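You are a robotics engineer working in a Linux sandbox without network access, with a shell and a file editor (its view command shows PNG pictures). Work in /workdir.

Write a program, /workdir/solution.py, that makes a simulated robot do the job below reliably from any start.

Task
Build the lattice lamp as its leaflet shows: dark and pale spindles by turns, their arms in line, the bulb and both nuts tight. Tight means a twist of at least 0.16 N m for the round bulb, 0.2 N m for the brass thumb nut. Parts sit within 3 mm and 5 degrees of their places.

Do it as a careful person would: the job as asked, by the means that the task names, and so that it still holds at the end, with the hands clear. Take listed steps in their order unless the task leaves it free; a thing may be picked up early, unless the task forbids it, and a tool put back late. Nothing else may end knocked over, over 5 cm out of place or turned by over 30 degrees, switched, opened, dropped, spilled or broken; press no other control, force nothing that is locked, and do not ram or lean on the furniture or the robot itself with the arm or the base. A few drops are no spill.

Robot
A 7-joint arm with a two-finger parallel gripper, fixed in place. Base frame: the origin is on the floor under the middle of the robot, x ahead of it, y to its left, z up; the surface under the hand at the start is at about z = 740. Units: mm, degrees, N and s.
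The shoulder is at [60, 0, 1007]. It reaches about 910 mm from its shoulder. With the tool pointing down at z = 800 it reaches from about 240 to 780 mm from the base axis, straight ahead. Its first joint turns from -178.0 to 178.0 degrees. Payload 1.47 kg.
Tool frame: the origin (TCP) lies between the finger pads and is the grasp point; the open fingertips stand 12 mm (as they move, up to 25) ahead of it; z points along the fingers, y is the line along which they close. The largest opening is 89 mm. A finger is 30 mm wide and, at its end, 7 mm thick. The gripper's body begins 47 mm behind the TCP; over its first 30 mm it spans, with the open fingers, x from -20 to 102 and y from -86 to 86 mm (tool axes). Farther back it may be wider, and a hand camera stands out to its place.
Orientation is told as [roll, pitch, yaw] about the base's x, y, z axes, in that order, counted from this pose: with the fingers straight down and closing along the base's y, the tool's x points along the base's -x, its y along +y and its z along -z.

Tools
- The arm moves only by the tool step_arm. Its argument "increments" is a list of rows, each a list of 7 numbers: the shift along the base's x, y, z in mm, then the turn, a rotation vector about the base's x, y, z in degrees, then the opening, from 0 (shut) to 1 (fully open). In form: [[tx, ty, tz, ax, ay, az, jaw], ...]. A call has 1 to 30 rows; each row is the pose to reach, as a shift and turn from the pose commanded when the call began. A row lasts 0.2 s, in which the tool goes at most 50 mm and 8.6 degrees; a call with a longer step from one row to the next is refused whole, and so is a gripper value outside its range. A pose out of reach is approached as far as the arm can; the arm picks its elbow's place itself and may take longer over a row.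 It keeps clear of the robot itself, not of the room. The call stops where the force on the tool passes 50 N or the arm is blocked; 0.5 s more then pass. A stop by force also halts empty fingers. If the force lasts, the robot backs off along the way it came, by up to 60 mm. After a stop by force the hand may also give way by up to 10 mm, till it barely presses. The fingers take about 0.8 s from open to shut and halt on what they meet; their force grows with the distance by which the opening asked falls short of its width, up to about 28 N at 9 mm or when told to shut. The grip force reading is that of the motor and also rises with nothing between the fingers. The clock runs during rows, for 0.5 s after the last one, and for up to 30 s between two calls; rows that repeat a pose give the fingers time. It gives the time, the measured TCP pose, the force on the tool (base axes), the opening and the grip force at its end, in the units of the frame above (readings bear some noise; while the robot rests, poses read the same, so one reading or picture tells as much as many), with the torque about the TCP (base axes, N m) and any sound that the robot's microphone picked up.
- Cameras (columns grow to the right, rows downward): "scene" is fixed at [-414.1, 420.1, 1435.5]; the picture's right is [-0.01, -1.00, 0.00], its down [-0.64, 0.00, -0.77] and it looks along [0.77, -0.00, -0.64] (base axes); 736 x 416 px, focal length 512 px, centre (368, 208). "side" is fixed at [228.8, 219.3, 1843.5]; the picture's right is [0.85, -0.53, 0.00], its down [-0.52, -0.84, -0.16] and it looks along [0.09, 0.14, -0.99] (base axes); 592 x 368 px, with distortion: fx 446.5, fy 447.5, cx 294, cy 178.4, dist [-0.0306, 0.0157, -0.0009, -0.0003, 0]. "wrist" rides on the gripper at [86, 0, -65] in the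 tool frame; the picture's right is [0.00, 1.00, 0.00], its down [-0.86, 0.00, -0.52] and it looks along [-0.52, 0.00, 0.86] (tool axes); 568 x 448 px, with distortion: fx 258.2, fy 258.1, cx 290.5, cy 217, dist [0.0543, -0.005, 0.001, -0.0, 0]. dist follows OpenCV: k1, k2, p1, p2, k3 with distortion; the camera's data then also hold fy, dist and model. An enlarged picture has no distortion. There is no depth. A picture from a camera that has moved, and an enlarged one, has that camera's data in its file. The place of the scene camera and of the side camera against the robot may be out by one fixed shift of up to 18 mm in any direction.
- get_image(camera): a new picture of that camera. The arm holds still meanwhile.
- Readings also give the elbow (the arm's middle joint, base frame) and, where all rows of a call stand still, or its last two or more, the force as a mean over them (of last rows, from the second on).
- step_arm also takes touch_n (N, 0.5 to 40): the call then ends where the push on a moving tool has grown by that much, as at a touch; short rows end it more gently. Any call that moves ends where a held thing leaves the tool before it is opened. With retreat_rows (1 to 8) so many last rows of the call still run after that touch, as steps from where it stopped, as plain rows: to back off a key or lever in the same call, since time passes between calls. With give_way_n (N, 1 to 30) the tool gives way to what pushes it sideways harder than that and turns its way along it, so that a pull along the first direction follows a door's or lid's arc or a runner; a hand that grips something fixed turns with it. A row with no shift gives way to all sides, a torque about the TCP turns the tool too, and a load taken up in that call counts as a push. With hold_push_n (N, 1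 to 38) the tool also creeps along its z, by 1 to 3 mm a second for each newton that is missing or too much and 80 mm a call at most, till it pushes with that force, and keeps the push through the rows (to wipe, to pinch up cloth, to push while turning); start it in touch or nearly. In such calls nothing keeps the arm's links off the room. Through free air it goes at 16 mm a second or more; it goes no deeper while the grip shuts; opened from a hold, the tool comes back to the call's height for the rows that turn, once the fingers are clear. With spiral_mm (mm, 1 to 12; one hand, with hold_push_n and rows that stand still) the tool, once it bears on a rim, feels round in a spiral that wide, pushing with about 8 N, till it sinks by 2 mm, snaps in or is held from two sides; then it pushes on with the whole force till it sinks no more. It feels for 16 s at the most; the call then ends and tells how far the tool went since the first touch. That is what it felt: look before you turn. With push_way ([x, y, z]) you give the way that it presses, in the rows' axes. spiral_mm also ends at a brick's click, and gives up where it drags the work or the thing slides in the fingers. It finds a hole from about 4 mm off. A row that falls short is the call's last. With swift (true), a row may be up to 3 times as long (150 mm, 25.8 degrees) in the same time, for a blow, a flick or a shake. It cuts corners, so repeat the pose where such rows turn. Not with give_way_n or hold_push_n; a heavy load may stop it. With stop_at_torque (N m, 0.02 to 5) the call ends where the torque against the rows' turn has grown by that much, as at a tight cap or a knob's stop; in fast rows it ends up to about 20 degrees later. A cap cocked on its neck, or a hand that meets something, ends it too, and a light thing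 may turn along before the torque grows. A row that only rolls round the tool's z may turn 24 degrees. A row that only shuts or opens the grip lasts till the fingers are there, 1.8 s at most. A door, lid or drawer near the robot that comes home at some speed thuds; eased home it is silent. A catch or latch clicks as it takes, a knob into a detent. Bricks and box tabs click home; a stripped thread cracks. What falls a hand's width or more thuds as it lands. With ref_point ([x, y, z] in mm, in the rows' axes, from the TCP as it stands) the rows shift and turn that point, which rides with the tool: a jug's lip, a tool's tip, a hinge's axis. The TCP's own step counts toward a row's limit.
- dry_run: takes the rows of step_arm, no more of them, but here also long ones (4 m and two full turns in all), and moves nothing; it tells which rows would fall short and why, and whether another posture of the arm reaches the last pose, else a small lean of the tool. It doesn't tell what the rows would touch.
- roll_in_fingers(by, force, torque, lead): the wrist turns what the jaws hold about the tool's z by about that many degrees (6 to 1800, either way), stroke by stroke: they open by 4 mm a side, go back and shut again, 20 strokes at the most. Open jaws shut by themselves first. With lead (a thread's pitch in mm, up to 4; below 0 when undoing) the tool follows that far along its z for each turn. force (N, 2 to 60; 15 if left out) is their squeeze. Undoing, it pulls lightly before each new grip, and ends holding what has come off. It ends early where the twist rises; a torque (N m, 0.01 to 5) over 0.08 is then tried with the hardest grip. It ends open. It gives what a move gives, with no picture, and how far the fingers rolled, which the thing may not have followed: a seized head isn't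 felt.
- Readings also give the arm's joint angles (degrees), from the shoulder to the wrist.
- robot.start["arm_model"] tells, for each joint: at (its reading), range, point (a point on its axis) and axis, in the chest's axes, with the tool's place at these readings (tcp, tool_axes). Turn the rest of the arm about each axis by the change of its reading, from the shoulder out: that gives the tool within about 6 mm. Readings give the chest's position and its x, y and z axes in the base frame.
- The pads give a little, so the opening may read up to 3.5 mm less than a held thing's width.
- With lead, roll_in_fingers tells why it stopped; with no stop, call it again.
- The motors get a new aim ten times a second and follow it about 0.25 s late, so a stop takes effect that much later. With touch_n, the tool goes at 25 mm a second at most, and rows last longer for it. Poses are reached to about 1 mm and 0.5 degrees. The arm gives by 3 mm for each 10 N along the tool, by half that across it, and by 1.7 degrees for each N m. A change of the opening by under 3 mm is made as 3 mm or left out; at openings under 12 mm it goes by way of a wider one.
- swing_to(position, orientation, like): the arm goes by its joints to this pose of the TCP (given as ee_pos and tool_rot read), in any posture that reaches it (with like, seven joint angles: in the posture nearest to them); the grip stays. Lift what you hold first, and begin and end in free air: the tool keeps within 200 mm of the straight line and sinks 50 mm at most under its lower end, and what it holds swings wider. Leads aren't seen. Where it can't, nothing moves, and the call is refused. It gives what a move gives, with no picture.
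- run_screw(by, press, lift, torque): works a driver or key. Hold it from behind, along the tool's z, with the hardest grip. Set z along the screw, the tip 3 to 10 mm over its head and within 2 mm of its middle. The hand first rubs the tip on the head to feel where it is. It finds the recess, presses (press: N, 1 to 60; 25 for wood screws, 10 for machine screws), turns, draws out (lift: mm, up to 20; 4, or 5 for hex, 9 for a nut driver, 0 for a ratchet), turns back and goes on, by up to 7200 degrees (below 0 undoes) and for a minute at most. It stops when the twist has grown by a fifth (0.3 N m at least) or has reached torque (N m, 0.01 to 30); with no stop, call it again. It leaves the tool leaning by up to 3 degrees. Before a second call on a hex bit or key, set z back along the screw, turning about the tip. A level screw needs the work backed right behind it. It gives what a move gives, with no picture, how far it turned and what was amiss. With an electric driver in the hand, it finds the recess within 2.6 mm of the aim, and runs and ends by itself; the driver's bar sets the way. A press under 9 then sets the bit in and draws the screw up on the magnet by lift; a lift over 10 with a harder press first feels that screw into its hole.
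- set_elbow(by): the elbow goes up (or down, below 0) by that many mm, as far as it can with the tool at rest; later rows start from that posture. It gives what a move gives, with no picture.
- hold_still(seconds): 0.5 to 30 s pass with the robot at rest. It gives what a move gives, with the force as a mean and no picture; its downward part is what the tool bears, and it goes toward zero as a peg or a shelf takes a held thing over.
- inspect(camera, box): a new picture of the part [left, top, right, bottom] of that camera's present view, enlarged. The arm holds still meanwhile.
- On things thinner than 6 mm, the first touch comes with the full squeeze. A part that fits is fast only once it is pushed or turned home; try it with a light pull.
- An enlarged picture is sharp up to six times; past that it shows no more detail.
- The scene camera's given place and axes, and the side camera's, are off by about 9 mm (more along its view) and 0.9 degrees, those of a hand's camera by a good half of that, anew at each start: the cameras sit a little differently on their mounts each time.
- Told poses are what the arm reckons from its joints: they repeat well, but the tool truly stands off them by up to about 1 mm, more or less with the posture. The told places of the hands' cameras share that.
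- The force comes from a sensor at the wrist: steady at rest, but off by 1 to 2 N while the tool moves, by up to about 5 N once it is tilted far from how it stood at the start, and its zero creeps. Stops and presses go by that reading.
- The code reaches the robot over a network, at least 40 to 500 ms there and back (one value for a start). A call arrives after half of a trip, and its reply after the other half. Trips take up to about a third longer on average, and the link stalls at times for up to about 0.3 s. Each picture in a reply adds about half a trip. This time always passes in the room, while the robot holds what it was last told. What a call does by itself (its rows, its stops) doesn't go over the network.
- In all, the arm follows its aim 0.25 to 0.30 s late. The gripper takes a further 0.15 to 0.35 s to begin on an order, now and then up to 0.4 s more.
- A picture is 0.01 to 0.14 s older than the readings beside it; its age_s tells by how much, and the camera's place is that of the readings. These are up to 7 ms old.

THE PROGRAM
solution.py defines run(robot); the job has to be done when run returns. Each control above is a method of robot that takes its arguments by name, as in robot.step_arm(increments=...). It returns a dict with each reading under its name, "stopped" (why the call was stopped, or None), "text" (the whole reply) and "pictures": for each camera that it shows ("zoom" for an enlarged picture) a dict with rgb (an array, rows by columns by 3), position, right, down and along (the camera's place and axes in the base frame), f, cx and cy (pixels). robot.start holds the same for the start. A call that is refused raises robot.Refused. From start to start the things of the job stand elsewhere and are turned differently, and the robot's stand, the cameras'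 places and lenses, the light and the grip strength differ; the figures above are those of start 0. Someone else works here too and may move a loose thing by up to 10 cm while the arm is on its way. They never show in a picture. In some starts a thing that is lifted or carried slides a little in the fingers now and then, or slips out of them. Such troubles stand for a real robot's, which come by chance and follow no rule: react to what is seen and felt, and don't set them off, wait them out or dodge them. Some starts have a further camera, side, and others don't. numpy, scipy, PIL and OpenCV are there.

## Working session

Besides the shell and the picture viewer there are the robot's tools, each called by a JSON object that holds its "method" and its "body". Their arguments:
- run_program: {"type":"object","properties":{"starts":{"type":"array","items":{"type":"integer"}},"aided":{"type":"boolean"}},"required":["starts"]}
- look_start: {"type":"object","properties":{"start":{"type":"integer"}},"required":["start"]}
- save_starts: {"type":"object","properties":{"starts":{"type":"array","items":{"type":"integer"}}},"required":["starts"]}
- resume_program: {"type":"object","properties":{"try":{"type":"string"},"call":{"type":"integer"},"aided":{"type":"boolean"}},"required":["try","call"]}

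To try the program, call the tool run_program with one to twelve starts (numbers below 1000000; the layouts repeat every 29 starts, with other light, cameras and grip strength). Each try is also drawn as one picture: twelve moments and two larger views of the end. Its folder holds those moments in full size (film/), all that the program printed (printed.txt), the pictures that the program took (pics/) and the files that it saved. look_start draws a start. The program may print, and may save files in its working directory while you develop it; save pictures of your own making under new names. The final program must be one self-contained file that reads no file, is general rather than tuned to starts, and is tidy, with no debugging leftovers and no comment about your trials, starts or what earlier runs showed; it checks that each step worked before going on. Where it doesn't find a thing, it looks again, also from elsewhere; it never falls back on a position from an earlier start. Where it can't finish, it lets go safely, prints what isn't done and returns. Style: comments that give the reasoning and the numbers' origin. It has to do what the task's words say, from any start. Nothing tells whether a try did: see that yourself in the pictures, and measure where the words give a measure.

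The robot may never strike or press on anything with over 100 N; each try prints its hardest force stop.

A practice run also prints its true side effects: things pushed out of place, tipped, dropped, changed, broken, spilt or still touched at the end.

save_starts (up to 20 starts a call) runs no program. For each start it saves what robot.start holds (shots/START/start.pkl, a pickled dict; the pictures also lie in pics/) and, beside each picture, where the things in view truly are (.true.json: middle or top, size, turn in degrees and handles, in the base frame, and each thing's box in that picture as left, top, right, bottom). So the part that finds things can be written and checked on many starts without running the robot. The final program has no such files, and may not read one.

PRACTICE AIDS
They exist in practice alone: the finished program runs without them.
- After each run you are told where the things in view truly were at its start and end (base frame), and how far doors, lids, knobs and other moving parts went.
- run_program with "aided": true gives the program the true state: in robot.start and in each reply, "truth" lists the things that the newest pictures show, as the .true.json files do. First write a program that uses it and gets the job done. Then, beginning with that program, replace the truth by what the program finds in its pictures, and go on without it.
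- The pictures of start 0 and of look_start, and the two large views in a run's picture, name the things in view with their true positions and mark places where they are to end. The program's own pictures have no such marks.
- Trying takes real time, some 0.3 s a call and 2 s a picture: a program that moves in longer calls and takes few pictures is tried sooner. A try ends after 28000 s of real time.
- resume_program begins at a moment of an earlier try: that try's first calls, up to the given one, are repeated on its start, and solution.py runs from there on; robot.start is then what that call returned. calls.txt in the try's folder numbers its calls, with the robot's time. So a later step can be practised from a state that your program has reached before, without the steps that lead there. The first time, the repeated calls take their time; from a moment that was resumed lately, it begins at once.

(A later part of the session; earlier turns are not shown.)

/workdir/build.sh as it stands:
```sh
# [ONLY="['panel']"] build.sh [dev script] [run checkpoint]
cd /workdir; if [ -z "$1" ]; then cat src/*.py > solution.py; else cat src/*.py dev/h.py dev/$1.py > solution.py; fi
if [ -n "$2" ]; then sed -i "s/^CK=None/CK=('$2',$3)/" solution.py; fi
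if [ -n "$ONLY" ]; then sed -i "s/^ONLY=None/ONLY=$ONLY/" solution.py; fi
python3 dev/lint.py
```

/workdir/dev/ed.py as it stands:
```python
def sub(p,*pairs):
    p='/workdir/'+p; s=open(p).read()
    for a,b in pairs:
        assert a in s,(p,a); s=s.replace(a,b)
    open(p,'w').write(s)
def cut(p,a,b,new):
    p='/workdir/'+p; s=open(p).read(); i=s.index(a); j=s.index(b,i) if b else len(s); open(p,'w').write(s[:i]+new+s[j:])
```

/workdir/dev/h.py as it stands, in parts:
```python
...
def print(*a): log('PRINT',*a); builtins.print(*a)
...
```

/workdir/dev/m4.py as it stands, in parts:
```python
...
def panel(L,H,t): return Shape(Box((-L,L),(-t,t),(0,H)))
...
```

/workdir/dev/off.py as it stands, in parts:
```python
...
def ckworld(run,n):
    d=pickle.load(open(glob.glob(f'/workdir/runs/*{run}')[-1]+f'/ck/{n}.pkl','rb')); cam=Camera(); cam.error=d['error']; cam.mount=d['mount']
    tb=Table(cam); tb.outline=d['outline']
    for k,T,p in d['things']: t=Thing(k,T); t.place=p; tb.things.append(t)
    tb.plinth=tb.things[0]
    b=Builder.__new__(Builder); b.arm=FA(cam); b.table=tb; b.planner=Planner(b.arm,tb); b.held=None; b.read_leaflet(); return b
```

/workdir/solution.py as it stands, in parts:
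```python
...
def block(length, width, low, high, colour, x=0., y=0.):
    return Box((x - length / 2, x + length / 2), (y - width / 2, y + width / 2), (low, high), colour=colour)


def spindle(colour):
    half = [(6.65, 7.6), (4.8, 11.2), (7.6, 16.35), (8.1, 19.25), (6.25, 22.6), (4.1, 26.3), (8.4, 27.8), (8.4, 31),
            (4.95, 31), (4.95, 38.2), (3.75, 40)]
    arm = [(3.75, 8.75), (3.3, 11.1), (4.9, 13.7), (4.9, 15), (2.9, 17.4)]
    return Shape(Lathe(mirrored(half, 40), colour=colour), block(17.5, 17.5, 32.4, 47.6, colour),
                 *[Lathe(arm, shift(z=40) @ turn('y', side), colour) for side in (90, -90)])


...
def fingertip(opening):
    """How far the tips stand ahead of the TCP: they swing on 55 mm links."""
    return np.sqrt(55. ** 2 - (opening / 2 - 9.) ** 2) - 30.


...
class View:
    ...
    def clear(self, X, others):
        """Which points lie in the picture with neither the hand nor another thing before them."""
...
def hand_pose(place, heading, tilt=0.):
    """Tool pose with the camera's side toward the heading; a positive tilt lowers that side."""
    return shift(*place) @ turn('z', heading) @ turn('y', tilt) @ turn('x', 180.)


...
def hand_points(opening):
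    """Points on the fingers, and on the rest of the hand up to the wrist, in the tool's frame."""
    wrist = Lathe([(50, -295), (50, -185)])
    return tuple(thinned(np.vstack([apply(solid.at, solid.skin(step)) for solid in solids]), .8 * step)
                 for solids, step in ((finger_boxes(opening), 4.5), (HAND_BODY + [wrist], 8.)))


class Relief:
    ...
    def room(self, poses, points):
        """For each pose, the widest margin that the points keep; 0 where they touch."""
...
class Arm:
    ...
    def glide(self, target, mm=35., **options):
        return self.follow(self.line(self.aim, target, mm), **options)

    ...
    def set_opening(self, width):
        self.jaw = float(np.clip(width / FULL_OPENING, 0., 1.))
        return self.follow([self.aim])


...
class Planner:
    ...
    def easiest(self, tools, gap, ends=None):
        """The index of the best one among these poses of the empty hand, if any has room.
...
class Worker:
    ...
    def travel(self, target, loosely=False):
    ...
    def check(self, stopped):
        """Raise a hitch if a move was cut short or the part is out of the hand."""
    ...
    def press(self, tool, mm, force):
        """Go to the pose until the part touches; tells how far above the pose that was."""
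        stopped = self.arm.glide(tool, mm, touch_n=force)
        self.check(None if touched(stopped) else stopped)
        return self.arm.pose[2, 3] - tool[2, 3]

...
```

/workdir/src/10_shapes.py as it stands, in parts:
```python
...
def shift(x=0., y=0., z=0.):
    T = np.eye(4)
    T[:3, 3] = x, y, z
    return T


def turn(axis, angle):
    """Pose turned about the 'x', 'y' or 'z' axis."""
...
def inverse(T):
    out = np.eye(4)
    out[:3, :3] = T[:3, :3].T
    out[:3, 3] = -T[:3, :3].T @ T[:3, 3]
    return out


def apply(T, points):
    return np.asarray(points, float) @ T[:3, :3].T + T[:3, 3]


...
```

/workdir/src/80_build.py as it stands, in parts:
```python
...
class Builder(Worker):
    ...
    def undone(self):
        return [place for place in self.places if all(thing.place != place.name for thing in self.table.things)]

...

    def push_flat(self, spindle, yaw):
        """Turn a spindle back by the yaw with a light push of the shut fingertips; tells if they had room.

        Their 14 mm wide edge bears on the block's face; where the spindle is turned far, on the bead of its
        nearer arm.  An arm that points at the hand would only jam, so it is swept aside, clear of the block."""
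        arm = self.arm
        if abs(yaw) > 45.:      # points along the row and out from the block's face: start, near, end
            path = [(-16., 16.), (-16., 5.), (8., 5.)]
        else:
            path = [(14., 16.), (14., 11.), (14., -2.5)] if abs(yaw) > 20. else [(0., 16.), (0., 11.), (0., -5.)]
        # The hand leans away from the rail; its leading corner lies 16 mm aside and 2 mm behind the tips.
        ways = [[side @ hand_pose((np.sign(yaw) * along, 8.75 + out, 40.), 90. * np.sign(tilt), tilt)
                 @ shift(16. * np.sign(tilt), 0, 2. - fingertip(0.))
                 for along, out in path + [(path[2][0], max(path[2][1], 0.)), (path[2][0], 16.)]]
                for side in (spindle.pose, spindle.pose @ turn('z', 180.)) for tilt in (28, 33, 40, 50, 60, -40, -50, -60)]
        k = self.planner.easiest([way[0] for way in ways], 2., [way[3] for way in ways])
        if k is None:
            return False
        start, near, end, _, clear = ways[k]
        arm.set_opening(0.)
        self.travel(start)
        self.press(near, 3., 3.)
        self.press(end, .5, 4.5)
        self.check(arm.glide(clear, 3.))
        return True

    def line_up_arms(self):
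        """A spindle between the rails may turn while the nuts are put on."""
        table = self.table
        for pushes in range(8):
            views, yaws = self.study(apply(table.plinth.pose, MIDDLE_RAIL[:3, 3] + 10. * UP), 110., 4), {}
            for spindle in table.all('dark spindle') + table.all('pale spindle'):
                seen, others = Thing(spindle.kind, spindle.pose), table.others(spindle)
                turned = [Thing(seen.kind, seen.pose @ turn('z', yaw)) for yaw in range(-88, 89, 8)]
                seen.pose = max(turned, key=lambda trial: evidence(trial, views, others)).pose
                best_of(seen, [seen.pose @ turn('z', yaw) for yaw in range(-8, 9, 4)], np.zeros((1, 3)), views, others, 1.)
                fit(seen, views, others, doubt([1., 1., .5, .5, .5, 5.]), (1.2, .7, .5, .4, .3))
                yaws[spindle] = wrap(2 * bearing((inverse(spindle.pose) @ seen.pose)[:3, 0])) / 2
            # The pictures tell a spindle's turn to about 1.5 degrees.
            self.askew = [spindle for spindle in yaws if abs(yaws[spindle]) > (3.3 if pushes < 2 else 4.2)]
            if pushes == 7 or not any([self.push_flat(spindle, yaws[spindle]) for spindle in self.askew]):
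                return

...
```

```bash
cd /workdir; cat src/40_search.py
```

```text
# ---------------------------------------------------------------------------
# Finding things: colours that agree across many pictures give guesses, edges decide.
# ---------------------------------------------------------------------------
class Mosaic:
    """The pictures' colours, projected onto level planes and averaged."""
    CELL = 3.

    def __init__(self, views, middle, reach):
        self.views = [(view, view.unhidden()) for view in views]
        self.middle, self.corner = np.r_[middle[:2], TABLE], np.asarray(middle[:2]) - reach
        self.count = int(2 * reach / self.CELL)
        self.layers = {}

    def places(self, rows, columns):
        return self.corner + self.CELL * np.stack([columns, rows], -1)

    def cells_in(self, corners):
        cells = ((np.asarray(corners)[:, :2] - self.corner) / self.CELL).astype(np.int32)
        return cv2.fillConvexPoly(np.zeros((self.count,) * 2, np.uint8), cv2.convexHull(cells), 1) > 0

    def layer(self, colour, height):
        """The chance of the colour in each cell at this height over the table."""
        height = 6 * round(height / 6)
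        if (colour, height) not in self.layers:
            total = np.zeros((self.count, self.count, 2), np.float32)
            for view, mask in self.views:
                back = inverse(view.pose)
                plane = np.c_[self.CELL * back[:3, :2], apply(back, [*self.corner, TABLE + height])]
                lens = np.array([[view.f, 0, view.middle[0]], [0, view.f, view.middle[1]], [0, 0, 1]])
                # Slanting rays count less, and those near the horizon not at all.
                ys, xs = np.ogrid[:mask.shape[0], :mask.shape[1]]
                x, y = np.float32((xs - view.middle[0]) / view.f), np.float32((ys - view.middle[1]) / view.f)
                down = -view.pose[2, :3].astype(np.float32)
                weight = mask * np.maximum((down[0] * x + down[1] * y + down[2]) / np.sqrt(1 + x * x + y * y) - .35, 0)
                total += cv2.warpPerspective(np.dstack([view.colour(colour) * weight, weight]), lens @ plane,
                                             total.shape[:2], flags=cv2.INTER_LINEAR | cv2.WARP_INVERSE_MAP)
            self.layers[colour, height] = np.pad(total[..., 0] / (total[..., 1] + .05), 90)
        return self.layers[colour, height]

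    def mean(self, colour, P):
        """For each cell, the colour's mean over points given from that cell of the table."""
        total = np.zeros((self.count, self.count), np.float32)
        for x, y, z in P:
            row, column = 90 + round(y / self.CELL), 90 + round(x / self.CELL)
            total += self.layer(colour, z)[row:row + self.count, column:column + self.count]
        return total / len(P)

    def perches(self, kind, things, allowed):
        """Where a fallen part may lie, on or against anything: for each attitude, the places of its centre.

        Over each cell of its colour it is let down until it touches; a long part rests where no other lean brings it lower."""
        shape, long = SHAPES[kind], kind not in ('bulb', 'nut')
        ground = np.zeros((self.count + 180,) * 2, np.float32)
        P = np.vstack([apply(thing.pose, thing.shape.skin) for thing in things]) - [*self.corner, TABLE]
        P = P[P[:, 2] < 50.]        # what is higher may overhang
        cells = np.clip(np.round(P[:, :2] / self.CELL).astype(int) + 90, 0, len(ground) - 1)
        np.maximum.at(ground, (cells[:, 1], cells[:, 0]), P[:, 2])
        ground = ndimage.grey_closing(ground, 3).ravel()
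        coloured = np.max([self.layer(shape.solids[0].colour, height) for height in range(12, 61, 12)], axis=0) > .45
        rows, columns = np.nonzero(coloured & np.pad(allowed, 90))
        for yaw in range(0, 180 if long else 360, 15):
            attitudes = [tipped(kind, yaw, lean) for lean in (np.arange(-90., 90., 7.5) if long else range(0, 181, 15))]
            heights = []
            for attitude in attitudes:
                P = apply(attitude, shape.skin)
                P = P[P[:, 2].argsort()]
                steps, lowest = np.unique(np.round(P[:, :2] / self.CELL).astype(int) @ [1, len(coloured)], return_index=True)
                heights.append((ground[(rows * len(coloured) + columns)[:, None] + steps] - np.float32(P[lowest, 2])).max(axis=1))
            rests = (heights < ndimage.minimum_filter1d(heights, 3, axis=0, mode='wrap') + .3) | (not long)
            for attitude, height, rest in zip(attitudes, heights, rests & (np.array(heights) < 56.)):
                if rest.any():
                    yield attitude, np.c_[self.places(rows[rest] - 90, columns[rest] - 90), TABLE + height[rest]]

    def guesses(self, kind, attitudes, allowed):
        """The likeliest poses: the thing's colours are there, and its main colour is not beside it."""
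        main = SHAPES[kind].solids[0].colour
        best, which = np.zeros(allowed.shape, np.float32), np.zeros(allowed.shape, int)
        for k, attitude in enumerate(attitudes):
            inside, beside = probes(SHAPES[kind], attitude)
            score = sum((1. if colour == main else .4) * self.mean(colour, P) for colour, P in inside.items())
            score -= .8 * self.mean(main, beside)
            which[score > best] = k
            best = np.maximum(best, score)
        best *= allowed
        apart = 2 * int(SHAPES[kind].radius / 12) + 5
        peaks = np.argwhere((best == ndimage.maximum_filter(best, apart)) & (best > min(.3, .6 * best.max())))
        peaks = sorted(map(tuple, peaks), key=lambda cell: -best[cell])
        return [(shift(*self.places(*cell), TABLE) @ attitudes[which[cell]], best[cell]) for cell in peaks]


def probes(shape, pose):
    """Points well inside each material of a shape, and points level with the main one's beside it."""
    step = np.clip(shape.radius / 6, 6., 30.)
    inside = {}
    for solid in shape.solids:
        core = np.maximum(solid.half - 3., 0.) * ([0, 0, 1] if isinstance(solid, Lathe) else 1)
        P = np.stack(np.meshgrid(*[spaced(-h, h, step) for h in core]), -1).reshape(-1, 3)
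        if isinstance(solid, Box) and solid.half[2] < 12:
            P[:, 2] = solid.half[2]
        inside.setdefault(solid.colour, []).append(apply(pose @ solid.at, P))
    main = shape.solids[0]
    start, ways = inside[main.colour][0], circle(1., 0., 1.)[0]
    walk = start[:, None, None] + ways[:, None] * np.arange(4., 36., 3.)[:, None]
    sides = ConvexHull(apply(pose @ main.at, main.skin(step))[:, :2]).equations
    out = (walk[..., :2] @ sides[:, :2].T + sides[:, 2]).max(axis=-1) > 4.5
    beside = np.take_along_axis(walk, out.argmax(axis=2)[..., None, None], 2)[out.any(axis=2)][:, 0]
    return {colour: thinned(np.vstack(P), step) for colour, P in inside.items()}, thinned(beside, 1.5 * step)


def tipped(kind, yaw, lean):
    """A pose about the thing's centre; a lying spindle has its arms level."""
    return turn('z', yaw) @ turn('y', lean) @ shift(*-SHAPES[kind].centre) @ turn('z', 90. * ('spindle' in kind))


def resting(kind):
    """Usual ways in which a thing rests; each is a list of poses about its centre's place on the table."""
    def lying(lean, height, turns=360):
        return [shift(z=height) @ tipped(kind, yaw, lean) for yaw in range(0, turns, 15)]

    if 'spindle' in kind:
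        return [[shift(z=5)], lying(90, 9, 180) + lying(72, 20) + lying(90, 29, 180)]
    if kind == 'post':
        return [[shift(z=5)], lying(90, 12, 180) + lying(74, 20) + lying(60, 26) + lying(90, 31, 180)]
    if kind == 'bulb':
        return [[shift(z=HOLDER_FLOOR)], lying(70, 18)]
    if kind == 'nut':
        return [[np.eye(4)], lying(90, 13) + lying(132, 10.5)]
    return [[turn('z', yaw) @ shift(*-SHAPES[kind].centre[:2])
             for yaw in range(0, 360 if kind in ('plinth', 'leaflet') else 180, 4)]]


def laid_flat(thing):
    """For a thing that lies about flat on the table, the pose in which it lies quite flat."""
    lean, height, leeway = (70.4, 17.9, 12.) if thing.kind == 'bulb' else (90., thing.shape.solids[0].half[0], 6.)
    rise = TABLE + height - thing.centre[2]
    propped = 'spindle' in thing.kind and abs(thing.pose[2, 0]) > .2        # by one of its arms
    if abs(thing.lean - lean) < leeway and abs(rise) < leeway * 2 / 3 and not propped:
        return moved(thing, np.r_[0, 0, rise, unit(np.cross(UP, thing.pose[:3, 2])) * np.radians(lean - thing.lean)])
    return None


def nearest_views(views, thing, count=7):
    """The pictures that show most of the thing, and from nearest."""
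    marks = apply(thing.pose, thing.shape.skin[::max(1, len(thing.shape.skin) // 20)])
    worth = [view.clear(marks, ()).mean() * view.f / np.linalg.norm(view.pose[:3, 3] - thing.centre) for view in views]
    return [views[k] for k in np.argsort(worth)[::-1][:count] if worth[k] > 0]


def overlap(a, b):
    """Whether two things reach into each other, further than a tenon into its hole."""
    if np.linalg.norm(a.centre - b.centre) > a.shape.radius + b.shape.radius:
        return False
    return any((q.shape.distance(apply(inverse(q.pose) @ p.pose, p.shape.skin)) < 0).mean() > .2
               for p, q in ((a, b), (b, a)))


LEVEL = doubt([8, 8, .3, .1, .1, 6])        # for a thing that rests on something level
FREE = doubt([6, 6, 4, 12, 12, 12])
THERE = .39     # from several sides, a thing shows over half of its edges and an empty place under 0.3


class Table:
    """What is known of the things on the table."""

    def __init__(self, camera):
        self.camera = camera
        self.things = []
        self.plinth = None
        self.outline = None
        self.rejected = []      # what the last search took for a missing thing, but could not bear out
        self.refuted = []       # what a close look showed not to be there

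    def all(self, kind):
        return [thing for thing in self.things if thing.kind == kind]

    def loose(self, kind):
        return [thing for thing in self.all(kind) if not thing.place]

    def missing(self, kind):
        return KIT[kind] - len(self.all(kind))

    def others(self, *these):
        return [thing for thing in self.things if thing not in these]

    def landmarks(self, *but):
        """The things whose edges are plain and whose poses are well known."""
        return [thing for thing in self.others(*but) if thing.kind not in ('panel', 'stand', 'holder', 'leaflet')]

    def over_plinth(self, point, margin=0.):
        return (np.abs(apply(inverse(self.plinth.pose), point)[:2]) < self.plinth.shape.solids[0].half[:2] + margin).all()

    def hints(self, kinds):
        """A few spots, well apart, where a missing thing of these kinds may be."""
        spots = []
        for thing in self.rejected:
            if thing.kind in kinds and self.missing(thing.kind) and not any(overlap(thing, other) for other in self.things):
                spots += [thing.centre] * all(np.linalg.norm(thing.centre - spot) > 80. for spot in spots)
        return spots[:3]

    def find_plinth(self, views, middle):
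        """The plinth is the largest dark thing; seen from several sides it also shows how the camera sits."""
        self.camera.balance(views)
        mosaic = Mosaic(views, middle, 700.)
        tried = []
        for pose, _ in mosaic.guesses('plinth', resting('plinth')[0], np.ones((mosaic.count,) * 2))[:3]:
            for flip in (0, 180):
                self.camera.error, plinth = np.eye(4), Thing('plinth', pose @ turn('z', flip))
                near = nearest_views(views, plinth, 14)
                self.camera.calibrate([(plinth, near, (), doubt([20, 20, .5, .05, .05, 6]))],
                                      np.repeat([14, 10, 7, 5, 3, 2, 1], 3))
                tried.append((match(plinth, near, ())[0], self.camera.error, plinth))
            if max(trial[0] for trial in tried) > .6:
                break
        score, self.camera.error, plinth = max(tried, key=lambda trial: trial[0], default=(0, np.eye(4), None))
        self.plinth = plinth if score > .45 else None
        return score

    def calibrate(self, views, finger_views):
        """The fingers fix where the camera sits, things far apart on the table fix where it points."""
        sightings = [(thing, nearest_views(views, thing, 14), self.others(thing), doubt([20, 20, .5, .05, .05, 6]))
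                     for thing in self.things if thing.kind in ('plinth', 'middle rail', 'top rail', 'rack')]
        self.camera.calibrate(sightings + finger_sightings(finger_views), (2, 2, 1.5, 1.5, 1, 1, .7, .5, .4, .3))

    def on_top(self, points):
        """How far inside the table's edge the points are."""
        return np.array([cv2.pointPolygonTest(self.outline, (float(x), float(y)), True) for x, y in points[:, :2]])

    def seat(self, thing):
        """Put an upright thing down on what is under it, or into the hole there."""
        height = 0.
        for base in self.things:
            x, y, z = apply(inverse(base.pose), thing.pose[:3, 3])
            half = base.shape.solids[0].half
            if base is self.plinth and abs(x) < half[0] and abs(y - ROW) < 14. and z > 28.:
                height = z      # it stands somewhere in the lattice
            elif base.kind in ('rack', 'pegs', 'holder', 'plinth') and abs(x) < half[0] and abs(y) < half[1]:
                height = 2 * half[2]
                if base.kind == 'rack' and 'spindle' in thing.kind:
                    height -= TENON
        height = {'panel': STAND_FLOOR, 'bulb': HOLDER_FLOOR}.get(thing.kind, height)      # these stand in a groove or hole only
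        thing.pose = shift(*thing.pose[:2, 3], TABLE + height) @ turn('z', bearing(thing.pose[:3, 0]))

    def settle(self, thing, views, reach, leans=()):
        """Fit a thing whose place is known to within the reach; tells how well its edges then agree."""
        others, views = self.others(thing), nearest_views(views, thing)
        upright = thing.upright
        turns = (0,) if upright else (-10, 0, 10)
        if upright and 'spindle' in thing.kind:
            turns = range(0, 180, 15)
        elif thing.shape.radius > 100 and reach > 10:
            turns = range(-12, 13, 3)
        if upright:
            self.seat(thing)
        poses = [moved(thing, np.radians([0, 0, 0, 0, 0, yaw])) for yaw in turns]
        poses += [shift(*thing.centre[:2], TABLE) @ pose for pose in leans
                  if abs(unit(pose[:2, 2]) @ unit(thing.pose[:2, 2])) > .95]
        best_of(thing, poses, grid(reach, max(1.5, reach / 7)), views, others, max(1.2, reach / 7))
        if upright:
            self.seat(thing)
        slacks = (6, 4) * (reach > 10) + (3, 2, 1.5, 1, .7, .5)
        fit(thing, views, others, LEVEL if upright and thing.kind != 'panel' else FREE, slacks)
        if 'spindle' in thing.kind and not upright:
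            rolls = [thing.pose @ turn('z', roll) for roll in range(0, 180, 10)]
            best_of(thing, rolls, np.outer(range(-2, 5), UP), views, others, 1.)
            fit(thing, views, others, FREE, (1.5, 1., .7, .5))
        if laid_flat(thing) is not None:
            thing.pose = laid_flat(thing)
            fit(thing, views, others, LEVEL, (1.5, 1., .7, .5))
        share, count = match(thing, views, others)
        return share * min(count / 90., 1.)     # a few edges may agree by chance

    def find_arms(self, spindle, views, gain=0.):
        """Turn a standing spindle so that most of its edges are borne out, if that gains such a share of them."""
        others = self.others(spindle)
        trials = [Thing(spindle.kind, spindle.pose @ turn('z', yaw)) for yaw in range(0, 180, 10)]
        scores = [evidence(trial, views, others) for trial in trials]
        scores[0] += gain * match(spindle, views, others)[1]
        spindle.pose = trials[np.argmax(scores)].pose
        fit(spindle, views, others, LEVEL, (1., .7, .5, .4, .3))

    def find_lean(self, panel, views, most):
        """A groove lets the panel lean by some degrees either way, and a fit may take one face's edges for the other's."""
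        others, foot = self.others(panel), shift(*panel.pose[:3, 3]) @ turn('z', bearing(panel.pose[:3, 0]))
        trials = [Thing('panel', foot @ turn('x', lean)) for lean in np.arange(-most, most + 1., 1.75)]
        for trial in trials:
            fit(trial, views, others, FREE, (2., 1.5, 1., .7, .4, .3))
        panel.pose = max(trials, key=lambda trial: match(trial, views, others)[0]).pose

    def find_wedged(self, spindle, views):
        """Fit a spindle that may stand askew in its hole; tells if the pictures show one."""
        others, collar = self.others(spindle), spindle.pose @ shift(z=TENON)
        poses = [shift(z=lean / 7.) @ collar @ turn('z', side) @ turn('y', lean) @ turn('z', yaw - side) @ shift(z=-TENON)
                 for lean in (7, 14, 21) for side in range(0, 360, 15) for yaw in (-30, 0, 30)]
        best_of(spindle, poses, np.zeros((1, 3)), views, others, 1.5)
        return self.settle(spindle, views, 1.5) > .5

    def find_edge(self, mosaic):
        """The table is the rectangle round the larger patches of its colour."""
        top = ndimage.binary_opening(mosaic.layer('table', 0)[90:-90, 90:-90] > .7, iterations=4)
        labels = ndimage.label(top)[0]
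        areas = np.bincount(labels[top])
        cells = np.argwhere(np.isin(labels, np.flatnonzero(areas > .1 * areas.max())))
        self.outline = cv2.boxPoints(cv2.minAreaRect(mosaic.places(*cells.T).astype(np.float32)))

    def credible(self, thing, edges, score, close):
        """Real things score over 0.05 from afar and show half of their edges from close by."""
        if not self.missing(thing.kind) or any(overlap(thing, other) for other in self.things):
            return False
        doubted = any(other.kind == thing.kind and overlap(thing, other) for other in self.refuted)
        return score > .05 and (edges > .47 if close else not doubted)

    def recognise(self, views, middle, reach):
        """Look within the reach of a point for whatever of the kit is not known."""
        mosaic, close = Mosaic(views, middle, reach), reach < 300.
        if self.outline is None:
            self.find_edge(mosaic)
        self.rejected = []
        for kinds in (('leaflet', 'top rail', 'middle rail', 'rack', 'pegs'), ('panel', 'holder'),
                      ('bulb', 'nut', 'post', 'dark spindle', 'pale spindle')):
            finders = [self.trials] + [self.fallen] * (close and 'bulb' in kinds)
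            trials = [trial for kind in kinds if self.missing(kind) for finder in finders for trial in finder(kind, mosaic, views)]
            for score, edges, thing in sorted(trials, key=lambda trial: -trial[0]):
                if self.credible(thing, edges, score, close):
                    if 'spindle' in thing.kind and thing.upright:
                        self.find_arms(thing, nearest_views(views, thing))
                    self.things.append(thing)
                else:
                    self.rejected.append(thing)
        # What the panel and the bulb stand in is largely hidden by them.
        for kind, base, turns in (('panel', 'stand', [0]), ('bulb', 'holder', range(0, 180, 6))):
            for thing in self.all(kind):
                known = [other for other in self.all(base) if np.linalg.norm((other.pose - thing.pose)[:2, 3]) < 15.]
                if thing.lean < 20 and not known and not self.over_plinth(thing.centre):
                    under = Thing(base, shift(*thing.pose[:2, 3], TABLE) @ turn('z', bearing(thing.pose[:3, 0])))
                    best_of(under, [under.pose @ turn('z', yaw) for yaw in turns], np.zeros((1, 3)),
                            nearest_views(views, under), self.things, 2.)
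                    self.things = self.others(*self.all(base)) + [under]

    def allowed(self, kind, mosaic):
        """The cells in which to look."""
        allowed = ndimage.binary_dilation(mosaic.cells_in(self.outline), iterations=3)
        allowed &= np.linalg.norm(mosaic.places(*np.indices(allowed.shape)), axis=-1) < 1020.      # the arm's reach
        for leaflet in self.all('leaflet'):     # its drawings would pass for parts, its corners for the bulb
            rim = 35 * (kind == 'bulb')
            allowed &= ~mosaic.cells_in(apply(leaflet.pose, [[x, y, 0] for x in (-210 - rim, 210 + rim) for y in (-rim, 400)]))
        return allowed

    def trials(self, kind, mosaic, views):
        """Things of this kind where its colours are, each with a score from its colours and edges."""
        for attitudes in resting(kind):
            guesses = ((Thing(kind, pose), colour) for pose, colour in mosaic.guesses(kind, attitudes, self.allowed(kind, mosaic)))
            free = (guess for guess in guesses if not any(overlap(guess[0], other) for other in self.things))
            for thing, colour in itertools.islice(free, 2 * KIT[kind] + 2):
                reach = {'leaflet': 36., 'panel': 28.}.get(kind, 6.)
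                edges = self.settle(thing, views, reach, attitudes if thing.lean > 20 else ())
                yield edges * edges * colour, edges, thing

    def fallen(self, kind, mosaic, views):
        """Like the trials, for a part in any pose: it lies where there are edges that no known thing explains."""
        shape, found, tried = SHAPES[kind], [], []
        fields = [view.unexplained(self.things) for view in views[-5:]]
        for attitude, centres in mosaic.perches(kind, self.things, self.allowed(kind, mosaic)):
            score, count = 0., 20.
            for view, field in zip(views[-5:], fields):
                X, normal = view.outline(shape, shift(*mosaic.middle) @ attitude, gap=9.)
                X, normal = X[::len(X) // 45 + 1], normal[::len(X) // 45 + 1]
                seen = sample(field, view.project(X - mosaic.middle + centres[:, None])[0])
                score += (seen * np.c_[doubled(normal), np.full(len(X), .3)]).sum(axis=(1, 2))
                count += len(X)
            found += [(score[k] / np.sqrt(count), shift(*centres[k]) @ attitude) for k in np.argsort(score)[-30:]]
        for _, pose in sorted(found, key=lambda pair: -pair[0]):
            thing = Thing(kind, pose)
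            if len(tried) < 2 * self.missing(kind) + 4 and sum(np.linalg.norm(thing.centre - at) < 20. for at in tried) < 3:
                tried.append(thing.centre)
                edges = self.settle(thing, views, 3.)
                yield edges * edges * self.tint(thing, views), edges, thing

    def tint(self, thing, views):
        """How much of the thing shows its main colour."""
        colour = thing.shape.solids[0].colour
        core = apply(thing.pose, probes(thing.shape, np.eye(4))[0][colour])
        seen = [sample(view.colour(colour)[..., None], view.project(core[view.clear(core, self.things)])[0]) for view in views]
        return np.vstack(seen + [[0.]]).mean()

    def review(self, views, middle, reach):
        """Forget the loose things that are gone from their places, and look for all that is missing."""
        gone = []
        for thing in self.others(self.plinth):
            if not thing.place and thing.kind in KIT and np.linalg.norm((thing.centre - middle)[:2]) < reach:
                share, count = match(thing, nearest_views(views, thing), self.others(thing))
                gone += [thing] * bool(count > 60 and share < THERE)
        self.things = self.others(*gone)
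        self.recognise(views, middle, reach + 100.)
        for thing in gone:      # what is only in the way is safer kept than forgotten
            self.things += [thing] * (thing.kind not in PARTS and self.missing(thing.kind) > 0)

    def follow_plinth(self, views):
        """Fit the plinth anew, and look for it in its surroundings if it has been moved."""
        plinth, near = self.plinth, nearest_views(views, self.plinth, 10)
        if self.refit(plinth, near, LEVEL, (4, 3, 2, 1, .7, .5))[0] > .45:
            return
        mosaic = Mosaic(views, plinth.centre, 300.)
        for pose, _ in mosaic.guesses('plinth', resting('plinth')[0], np.ones((mosaic.count,) * 2))[:2]:
            found = Thing('plinth', pose @ turn('z', 180. * (pose[:3, 0] @ plinth.pose[:3, 0] < 0)))
            fit(found, near, (), doubt([20, 20, .3, .1, .1, 6]), np.repeat([14, 10, 7, 5, 3, 2, 1], 2))
            if match(found, near, ())[0] > match(plinth, near, ())[0] + .1:
                self.move(plinth, found.pose)

    def move(self, base, pose):
        """What is built on the plinth goes with it."""
        change = pose @ inverse(base.pose)
        for thing in self.things:
            if thing is base or base is self.plinth and thing.place:
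                thing.pose = change @ thing.pose

    def refit(self, base, views, stiffness, slacks=(2., 1.2, .7, .4, .3)):
        """Fit the plinth or a thing that carries others; tells how well its edges then agree."""
        near, afield, others = Thing(base.kind, base.pose), Thing(base.kind, base.pose), self.others(base)
        best_of(afield, [base.pose], grid(4., 1.), views, others, .8)
        for seen in (near, afield):
            fit(seen, views, others, stiffness, slacks)
        # A search may gain 20 edge points by chance; one that undoes a wrong fit gains 60.
        self.move(base, (afield if evidence(afield, views, others) > evidence(near, views, others) + 32. else near).pose)
        return match(base, views, others)
```

```bash
cd /workdir; cat src/45_grips.py
```

```text
# ---------------------------------------------------------------------------
# Ways to hold the parts, and the room that the hand needs.
# ---------------------------------------------------------------------------
def hand_pose(place, heading, tilt=0.):
    """Tool pose with the camera's side toward the heading; a positive tilt lowers that side."""
    return shift(*place) @ turn('z', heading) @ turn('y', tilt) @ turn('x', 180.)


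class Grip:
    """The tool's pose in a part's frame.

    The point lies on the pads, 'depth' behind the tips and 'aside' toward the camera.  A final grip
    is one that the part may be built in with; the others only serve to stand it up within reach."""
    rough = False

    def __init__(self, point, width, depth, tilt, heading=0., aside=0., cost=0., final=True, skew=0.):
        self.tool = (shift(*point) @ turn('x', skew) @ hand_pose((0, 0, 0), heading, tilt)
                     @ shift(-aside, 0., depth - fingertip(width)))
        self.point, self.width, self.tilt, self.final = point, width, tilt, final
        # The opening before and after.  The panel has little room in its slot, and needs more where the hand leans across it.
        self.gap = width + (10. if width > 6 else 4. if final else 16.)
        self.cost = cost + (tilt / 40.) ** 2 * .5 + abs(aside) / 16.


class RoughGrip(Grip):
    """A grip with the pads' very tips, which only serves to lift a fallen part out of a corner."""
    rough = True

    def __init__(self, point, width, tilt, heading, aside, skew=0.):
        super().__init__(point, width, 4., tilt, heading, aside, final=False, skew=skew)
        self.gap, self.cost = width + 7., abs(aside) / 16.


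def fitting_grips(kind, found):
    """Those of the grips in which only the pads touch the part."""
    return [grip for grip in found if SHAPES[kind].distance(apply(grip.tool, hand_points(0)[1])).min() > 5.
            and not (grip.rough and SHAPES[kind].distance(apply(grip.tool, hand_points(round(grip.width))[0])).min() < -.8)]


@functools.lru_cache(None)
def rough_grips(kind):
    """Lists of grips of about one width each: across any bulge from any side, by a long part's ends, and across a nut's rims."""
    bulges = {'post': (23.6, (31, 49, 60)), 'spindle': (16.6, (59, 69)), 'nut': (26., (7,)), 'bulb': (44.8, (BULB_WAIST,))}
    if kind.split()[-1] not in bulges:
        return []
    (width, heights), length, armed = bulges[kind.split()[-1]], 2 * SHAPES[kind].centre[2], 'spindle' in kind
    found = [[RoughGrip((0, 0, height), width, tilt, heading, aside) for height in heights for tilt in range(-180, 180, 15)
              for heading in (range(30, 151, 15) if armed else [0]) for aside in (-11, 0, 11)]]
    if armed or kind == 'post':
        found.append([RoughGrip((0, 0, length / 2), length, tilt, 0., aside, 90.)
                      for tilt in (range(-60, 61, 15) if armed else [0]) for aside in (-11, -5, 0, 5, 11)])
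    if kind == 'nut':
        chords = ((0., 7.5, 28.7, 25.), (-1.4, 9.2, 27.4, 42.), (-4.3, 12.3, 28.7, 59.), (0., 12.3, 24.7, 90.))
        found.append([RoughGrip((0, side * y, z), across, tilt, 0., 0., side * skew)
                      for y, z, across, skew in chords for side in (1, -1) for tilt in range(-180, 180, 15)])
    return [fitting_grips(kind, options) for options in found]


@functools.lru_cache(None)
def grips(kind):
    if 'spindle' in kind:
        # Flat on the block the pads fix the arms' line; on the top bead and collar they leave the heading free.
        found = [Grip((0, 0, 40), 17.5, 10, tilt) for tilt in range(-50, 51, 10)]
        found += [Grip((0, 0, 40), 17.5, 4, tilt, cost=.4) for tilt in range(-20, 21, 10)]
        found += [Grip((0, 0, 60), 16.6, 6, tilt, heading, np.clip(tilt / 3.5, -9, 9), .5, False)
                  for tilt in (-45, -30, -15, 15, 30, 45) for heading in range(30, 151, 15)]
        found += [Grip((0, 0, 64), 16.6, 4, tilt, 90, -np.sign(tilt) * aside, 1., False)
                  for tilt, aside in ((60, 8), (-60, 8), (75, 6), (-75, 6), (90, 0), (-90, 0))]
    elif kind == 'post':
        found = [Grip((0, 0, 44), 23.6, 16, tilt) for tilt in range(-60, 61, 10)]
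        found += [Grip((0, 0, 51), 23.6, 6, tilt, aside=-np.sign(tilt) * 8, cost=.5) for tilt in (-75, -60, -45, 45, 60, 75)]
    elif kind == 'bulb':
        # At a tilt near -53 the globe hides the cap from the camera.
        found = [Grip((0, 0, BULB_WAIST), 44.8, 12, tilt, cost=2.5 * (abs(tilt + 53) < 25), final=tilt == 0)
                 for tilt in range(-120, 121, 12)]
        found += [Grip((0, 0, BULB_WAIST), 44.8, 8, tilt, cost=3., final=False, skew=skew)
                  for tilt in range(-135, 136, 15) for skew in (-28, 28)]
    elif kind == 'nut':
        found = [Grip((0, 0, 7), 26., 4.5, tilt, cost=1.5 * abs(tilt)) for tilt in (0, -1.5, 1.5, -3, 3)]
        found += [Grip((0, 0, 9), 26., 3, tilt, aside=np.sign(tilt) * 8, final=False) for tilt in (-30, 30)]
        found += [Grip((0, 0, 9), 26., 3, side * tilt, final=False) for tilt in (66, 72, 114, 120) for side in (1, -1)]
    elif kind == 'panel':
        # Behind the top rail the fingers only have room upright, between the crest and a nut.  There the
        # camera stands out beyond the panel's end and sees its foot.
        found = [Grip((70, 0, 143.5), 3., 6, 0)]
        found += [Grip((x, 0, 138), 3., 11, tilt, cost=abs(x - 30) / 150, final=False)
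                  for x in (-76, -40, 0, 40, 76) for tilt in range(-75, 76, 15)]
    else:
        found = [Grip((x, 0, 3 + 16 * np.sin(np.radians(abs(tilt)))), 28., 0, tilt, cost=abs(x) / 30)
                 for x in range(-60, 61, 15) for tilt in range(-30, 31, 15)]
    return fitting_grips(kind, found)


@functools.lru_cache(None)
def symmetries(kind):
    """The moves after which a part looks and fits as before."""
    turns = [turn('z', angle) for angle in range(0, 360, 15 if kind in ('post', 'bulb', 'nut') else 180)]
    if kind == 'post' or 'spindle' in kind:
        middle = shift(*SHAPES[kind].centre)
        turns += [middle @ turn('y', 180.) @ inverse(middle) @ T for T in turns]
    return np.array(turns)


@functools.lru_cache(None)
def hand_points(opening):
    """Points on the fingers, and on the rest of the hand up to the wrist, in the tool's frame."""
    wrist = Lathe([(50, -295), (50, -185)])
    return tuple(thinned(np.vstack([apply(solid.at, solid.skin(step)) for solid in solids]), .8 * step)
                 for solids, step in ((finger_boxes(opening), 4.5), (HAND_BODY + [wrist], 8.)))


class Relief:
    """The height of whatever stands on the table, widened by a few margins.

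    Nothing is taken to be hollow underneath, so a pose that is clear can be left straight up."""
    CELL = 1.25
    MARGINS = (2., 4., 8., 15.)

    def __init__(self, things):
        P = np.vstack([apply(thing.pose, thing.shape.skin) for thing in things])
        self.corner = P[:, :2].min(axis=0) - 30.
        cells = ((P[:, :2] - self.corner) / self.CELL).astype(int)
        heights = np.zeros(cells.max(axis=0) + 24, np.int16)
        np.maximum.at(heights, tuple(cells.T), np.round(10 * (P[:, 2] - TABLE)).astype(np.int16))
        self.maps = [cv2.dilate(heights, cv2.getStructuringElement(cv2.MORPH_ELLIPSE, (2 * round(m / self.CELL) + 1,) * 2))
                     for m in self.MARGINS]

    def room(self, poses, points):
        """For each pose, the widest margin that the points keep; 0 where they touch."""
        poses = np.asarray(poses, np.float32)
        room = np.zeros(len(poses))
        for first in range(0, len(poses), 200):
            T = poses[first:first + 200]
            x, y, z = (T[:, :3, :3] @ points.T.astype(np.float32) + T[:, :3, 3:]).transpose(1, 0, 2)
            rows, columns = (np.clip((v - np.float32(c)) / self.CELL, 0, n - 1).astype(np.int32)
                             for v, c, n in zip((x, y), self.corner, self.maps[0].shape))
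            cells = rows * self.maps[0].shape[1] + columns
            for margin, heights in zip(self.MARGINS, self.maps):
                over = (z - heights.ravel()[cells] / np.float32(10)).min(axis=1) - TABLE
                room[first:first + 200][over > margin / 2] = margin
        return room

    def crowding(self, poses, points):
        """A cost for each pose that grows as its margin shrinks."""
        room = self.room(poses, points)
        return np.where(room > 0, 6. / np.maximum(room, 1.) - .4, np.inf)
```

```bash
cd /workdir; cat > /tmp/e.py <<'E'
exec(open('dev/ed.py').read())
cut('src/80_build.py','    def push_flat(','    def line_up_arms(','''    def push_flat(self, spindle, yaw):
        """Turn a spindle back by the yaw with a light push of the shut fingertips; tells if they had room.

        Their 14 mm wide edge bears on the block's face; where the spindle is turned far, on the bead of its
        nearer arm.  An arm that points at the hand would only jam, so it is swept aside, clear of the block."""
        arm = self.arm
        if abs(yaw) > 45.:      # the push runs between two points, given along the row and out from the block's face
            near, end = (-16., 5.), (8., 5.)
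        else:
            near, end = ((14., 11.), (14., -2.5)) if abs(yaw) > 20. else ((0., 11.), (0., -5.))

        def at(side, tilt, along, out):
            """The hand leans away from the rail; its leading corner lies 16 mm aside and 2 mm behind the tips."""
            return (spindle.pose @ turn('z', side) @ hand_pose((np.sign(yaw) * along, 8.75 + out, 40.), 90. * np.sign(tilt), tilt)
                    @ shift(16. * np.sign(tilt), 0, 2. - fingertip(0.)))

        hands = list(itertools.product((0., 180.), (28, 33, 40, 50, 60, -40, -50, -60)))
        starts = [at(*hand, near[0], 16.) for hand in hands]
        k = self.planner.easiest(starts, 2., [at(*hand, end[0], max(end[1], 0.)) for hand in hands])
        if k is None:
            return False
        arm.set_opening(0.)
        self.travel(starts[k])
        self.check(arm.glide(at(*hands[k], *near), 3., touch_n=3.))
        self.press(at(*hands[k], *end), .5, 4.5)
        self.check(arm.glide(at(*hands[k], end[0], 16.), 3.))
        return True

''')
s=open('src/10_shapes.py').read()
open('src/10_shapes.py','w').write('''"""Build the lattice lamp: bulb, two rows of posts and spindles with their rails, two nuts and the panel.

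Every thing is found by fitting its shape to the hand camera's pictures.  Each part is looked at before it is
taken, in the hand, and in its place; it goes into its hole by feel.  After any hitch the surroundings are
looked at anew, what has fallen or moved is searched for, and the work goes on from the first step undone.
"""
'''+s)
E
python3 /tmp/e.py; bash build.sh; awk 'length>135' solution.py | wc -l; awk '{print length}' solution.py | sort -n | tail -1; wc -l solution.py; grep -n -i -E "truth|open\(|debug|start [0-9]|run [0-9]|trial runs|earlier" solution.py; sed -n 1,25p dev/off.py; python3 - <<'E'
import sys
sys.path.insert(0,'dev')
exec(open('dev/off.py').read())
w=ckworld('044_start9',1531)
w=w[0] if isinstance(w,tuple) else w
calls=[]
w.arm.set_opening=lambda x:None
w.travel=lambda T,**k:calls.append(('travel',T))
w.arm.glide=lambda T,*a,**k:calls.append(('glide',T))
w.press=lambda T,*a:calls.append(('press',T))
w.check=lambda s:None
sp=[t for t in w.table.things if t.place=='lower spindle 4'][0]
for yaw in (-80,30,5):
    calls.clear(); print(yaw,w.push_flat(sp,yaw))
    for n,T in calls:
        tips=apply(inverse(sp.pose)@T,hand_points(0)[0]); k=np.abs(tips[:,1]).argmin(); lead=tips[np.abs(tips[:,1])<np.abs(tips[k,1])+1.]
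        print(' ',n,'lead x',lead[:,0].min().round(1),lead[:,0].max().round(1),'y',tips[k,1].round(1),'z',tips[k,2].round(1))
E
```

```text
0
134
2532 solution.py
exec(open('/workdir/dev/dv.py').read())
class FA(Arm):
    def __init__(s,cam): s.shoulder=np.array([60,0,1007.]); s.joints=np.zeros(7); s.pose=hand_pose((400,100,1080),90); s.camera=cam; s.opening=40.
def world(s):
    cam=Camera(); th,ol,cam.error,cam.table_tone=pickle.load(open(f'/workdir/dev/world{s}.pkl','rb'))
    tb=Table(cam); tb.things=[Thing(*x) for x in th]; tb.plinth=tb.things[0]; tb.outline=ol
    b=Builder.__new__(Builder); b.arm=FA(cam); b.table=tb; b.planner=Planner(b.arm,tb); b.held=None; b.read_leaflet(); return b
def prebuild(b,upto='panel'):
    for p in b.places:
        if p.name==upto: return p
        L=b.table.loose(p.kind)
        if not L: L=[Thing(p.kind,np.eye(4))]; b.table.things+=L
        L[0].pose=b.goal(p)[1]; L[0].place=p.name
def ckworld(run,n):
    d=pickle.load(open(glob.glob(f'/workdir/runs/*{run}')[-1]+f'/ck/{n}.pkl','rb')); cam=Camera(); cam.error=d['error']; cam.mount=d['mount']
    tb=Table(cam); tb.outline=d['outline']
    for k,T,p in d['things']: t=Thing(k,T); t.place=p; tb.things.append(t)
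    tb.plinth=tb.things[0]
    b=Builder.__new__(Builder); b.arm=FA(cam); b.table=tb; b.planner=Planner(b.arm,tb); b.held=None; b.read_leaflet(); return b
-80 True
  travel lead x -23.0 -9.0 y -23.7 z 38.3
  glide lead x -23.0 -9.0 y -12.7 z 38.3
  press lead x 1.0 15.0 y -12.7 z 38.3
  glide lead x 1.0 15.0 y -23.7 z 38.3
30 True
  travel lead x -21.0 -7.0 y -23.7 z 38.3
  glide lead x -21.0 -7.0 y -18.7 z 38.3
  press lead x -21.0 -7.0 y -5.2 z 38.3
  glide lead x -21.0 -7.0 y -23.7 z 38.3
5 True
  travel lead x -7.0 7.0 y -23.7 z 38.3
  glide lead x -7.0 7.0 y -18.7 z 38.3
  press lead x -7.0 7.0 y -2.7 z 38.3
  glide lead x -7.0 7.0 y -23.7 z 38.3
```

```bash
cd /workdir; cp -r src src_bak_1635; cp solution.py clean_1635.py
```

```text
(no output)
```

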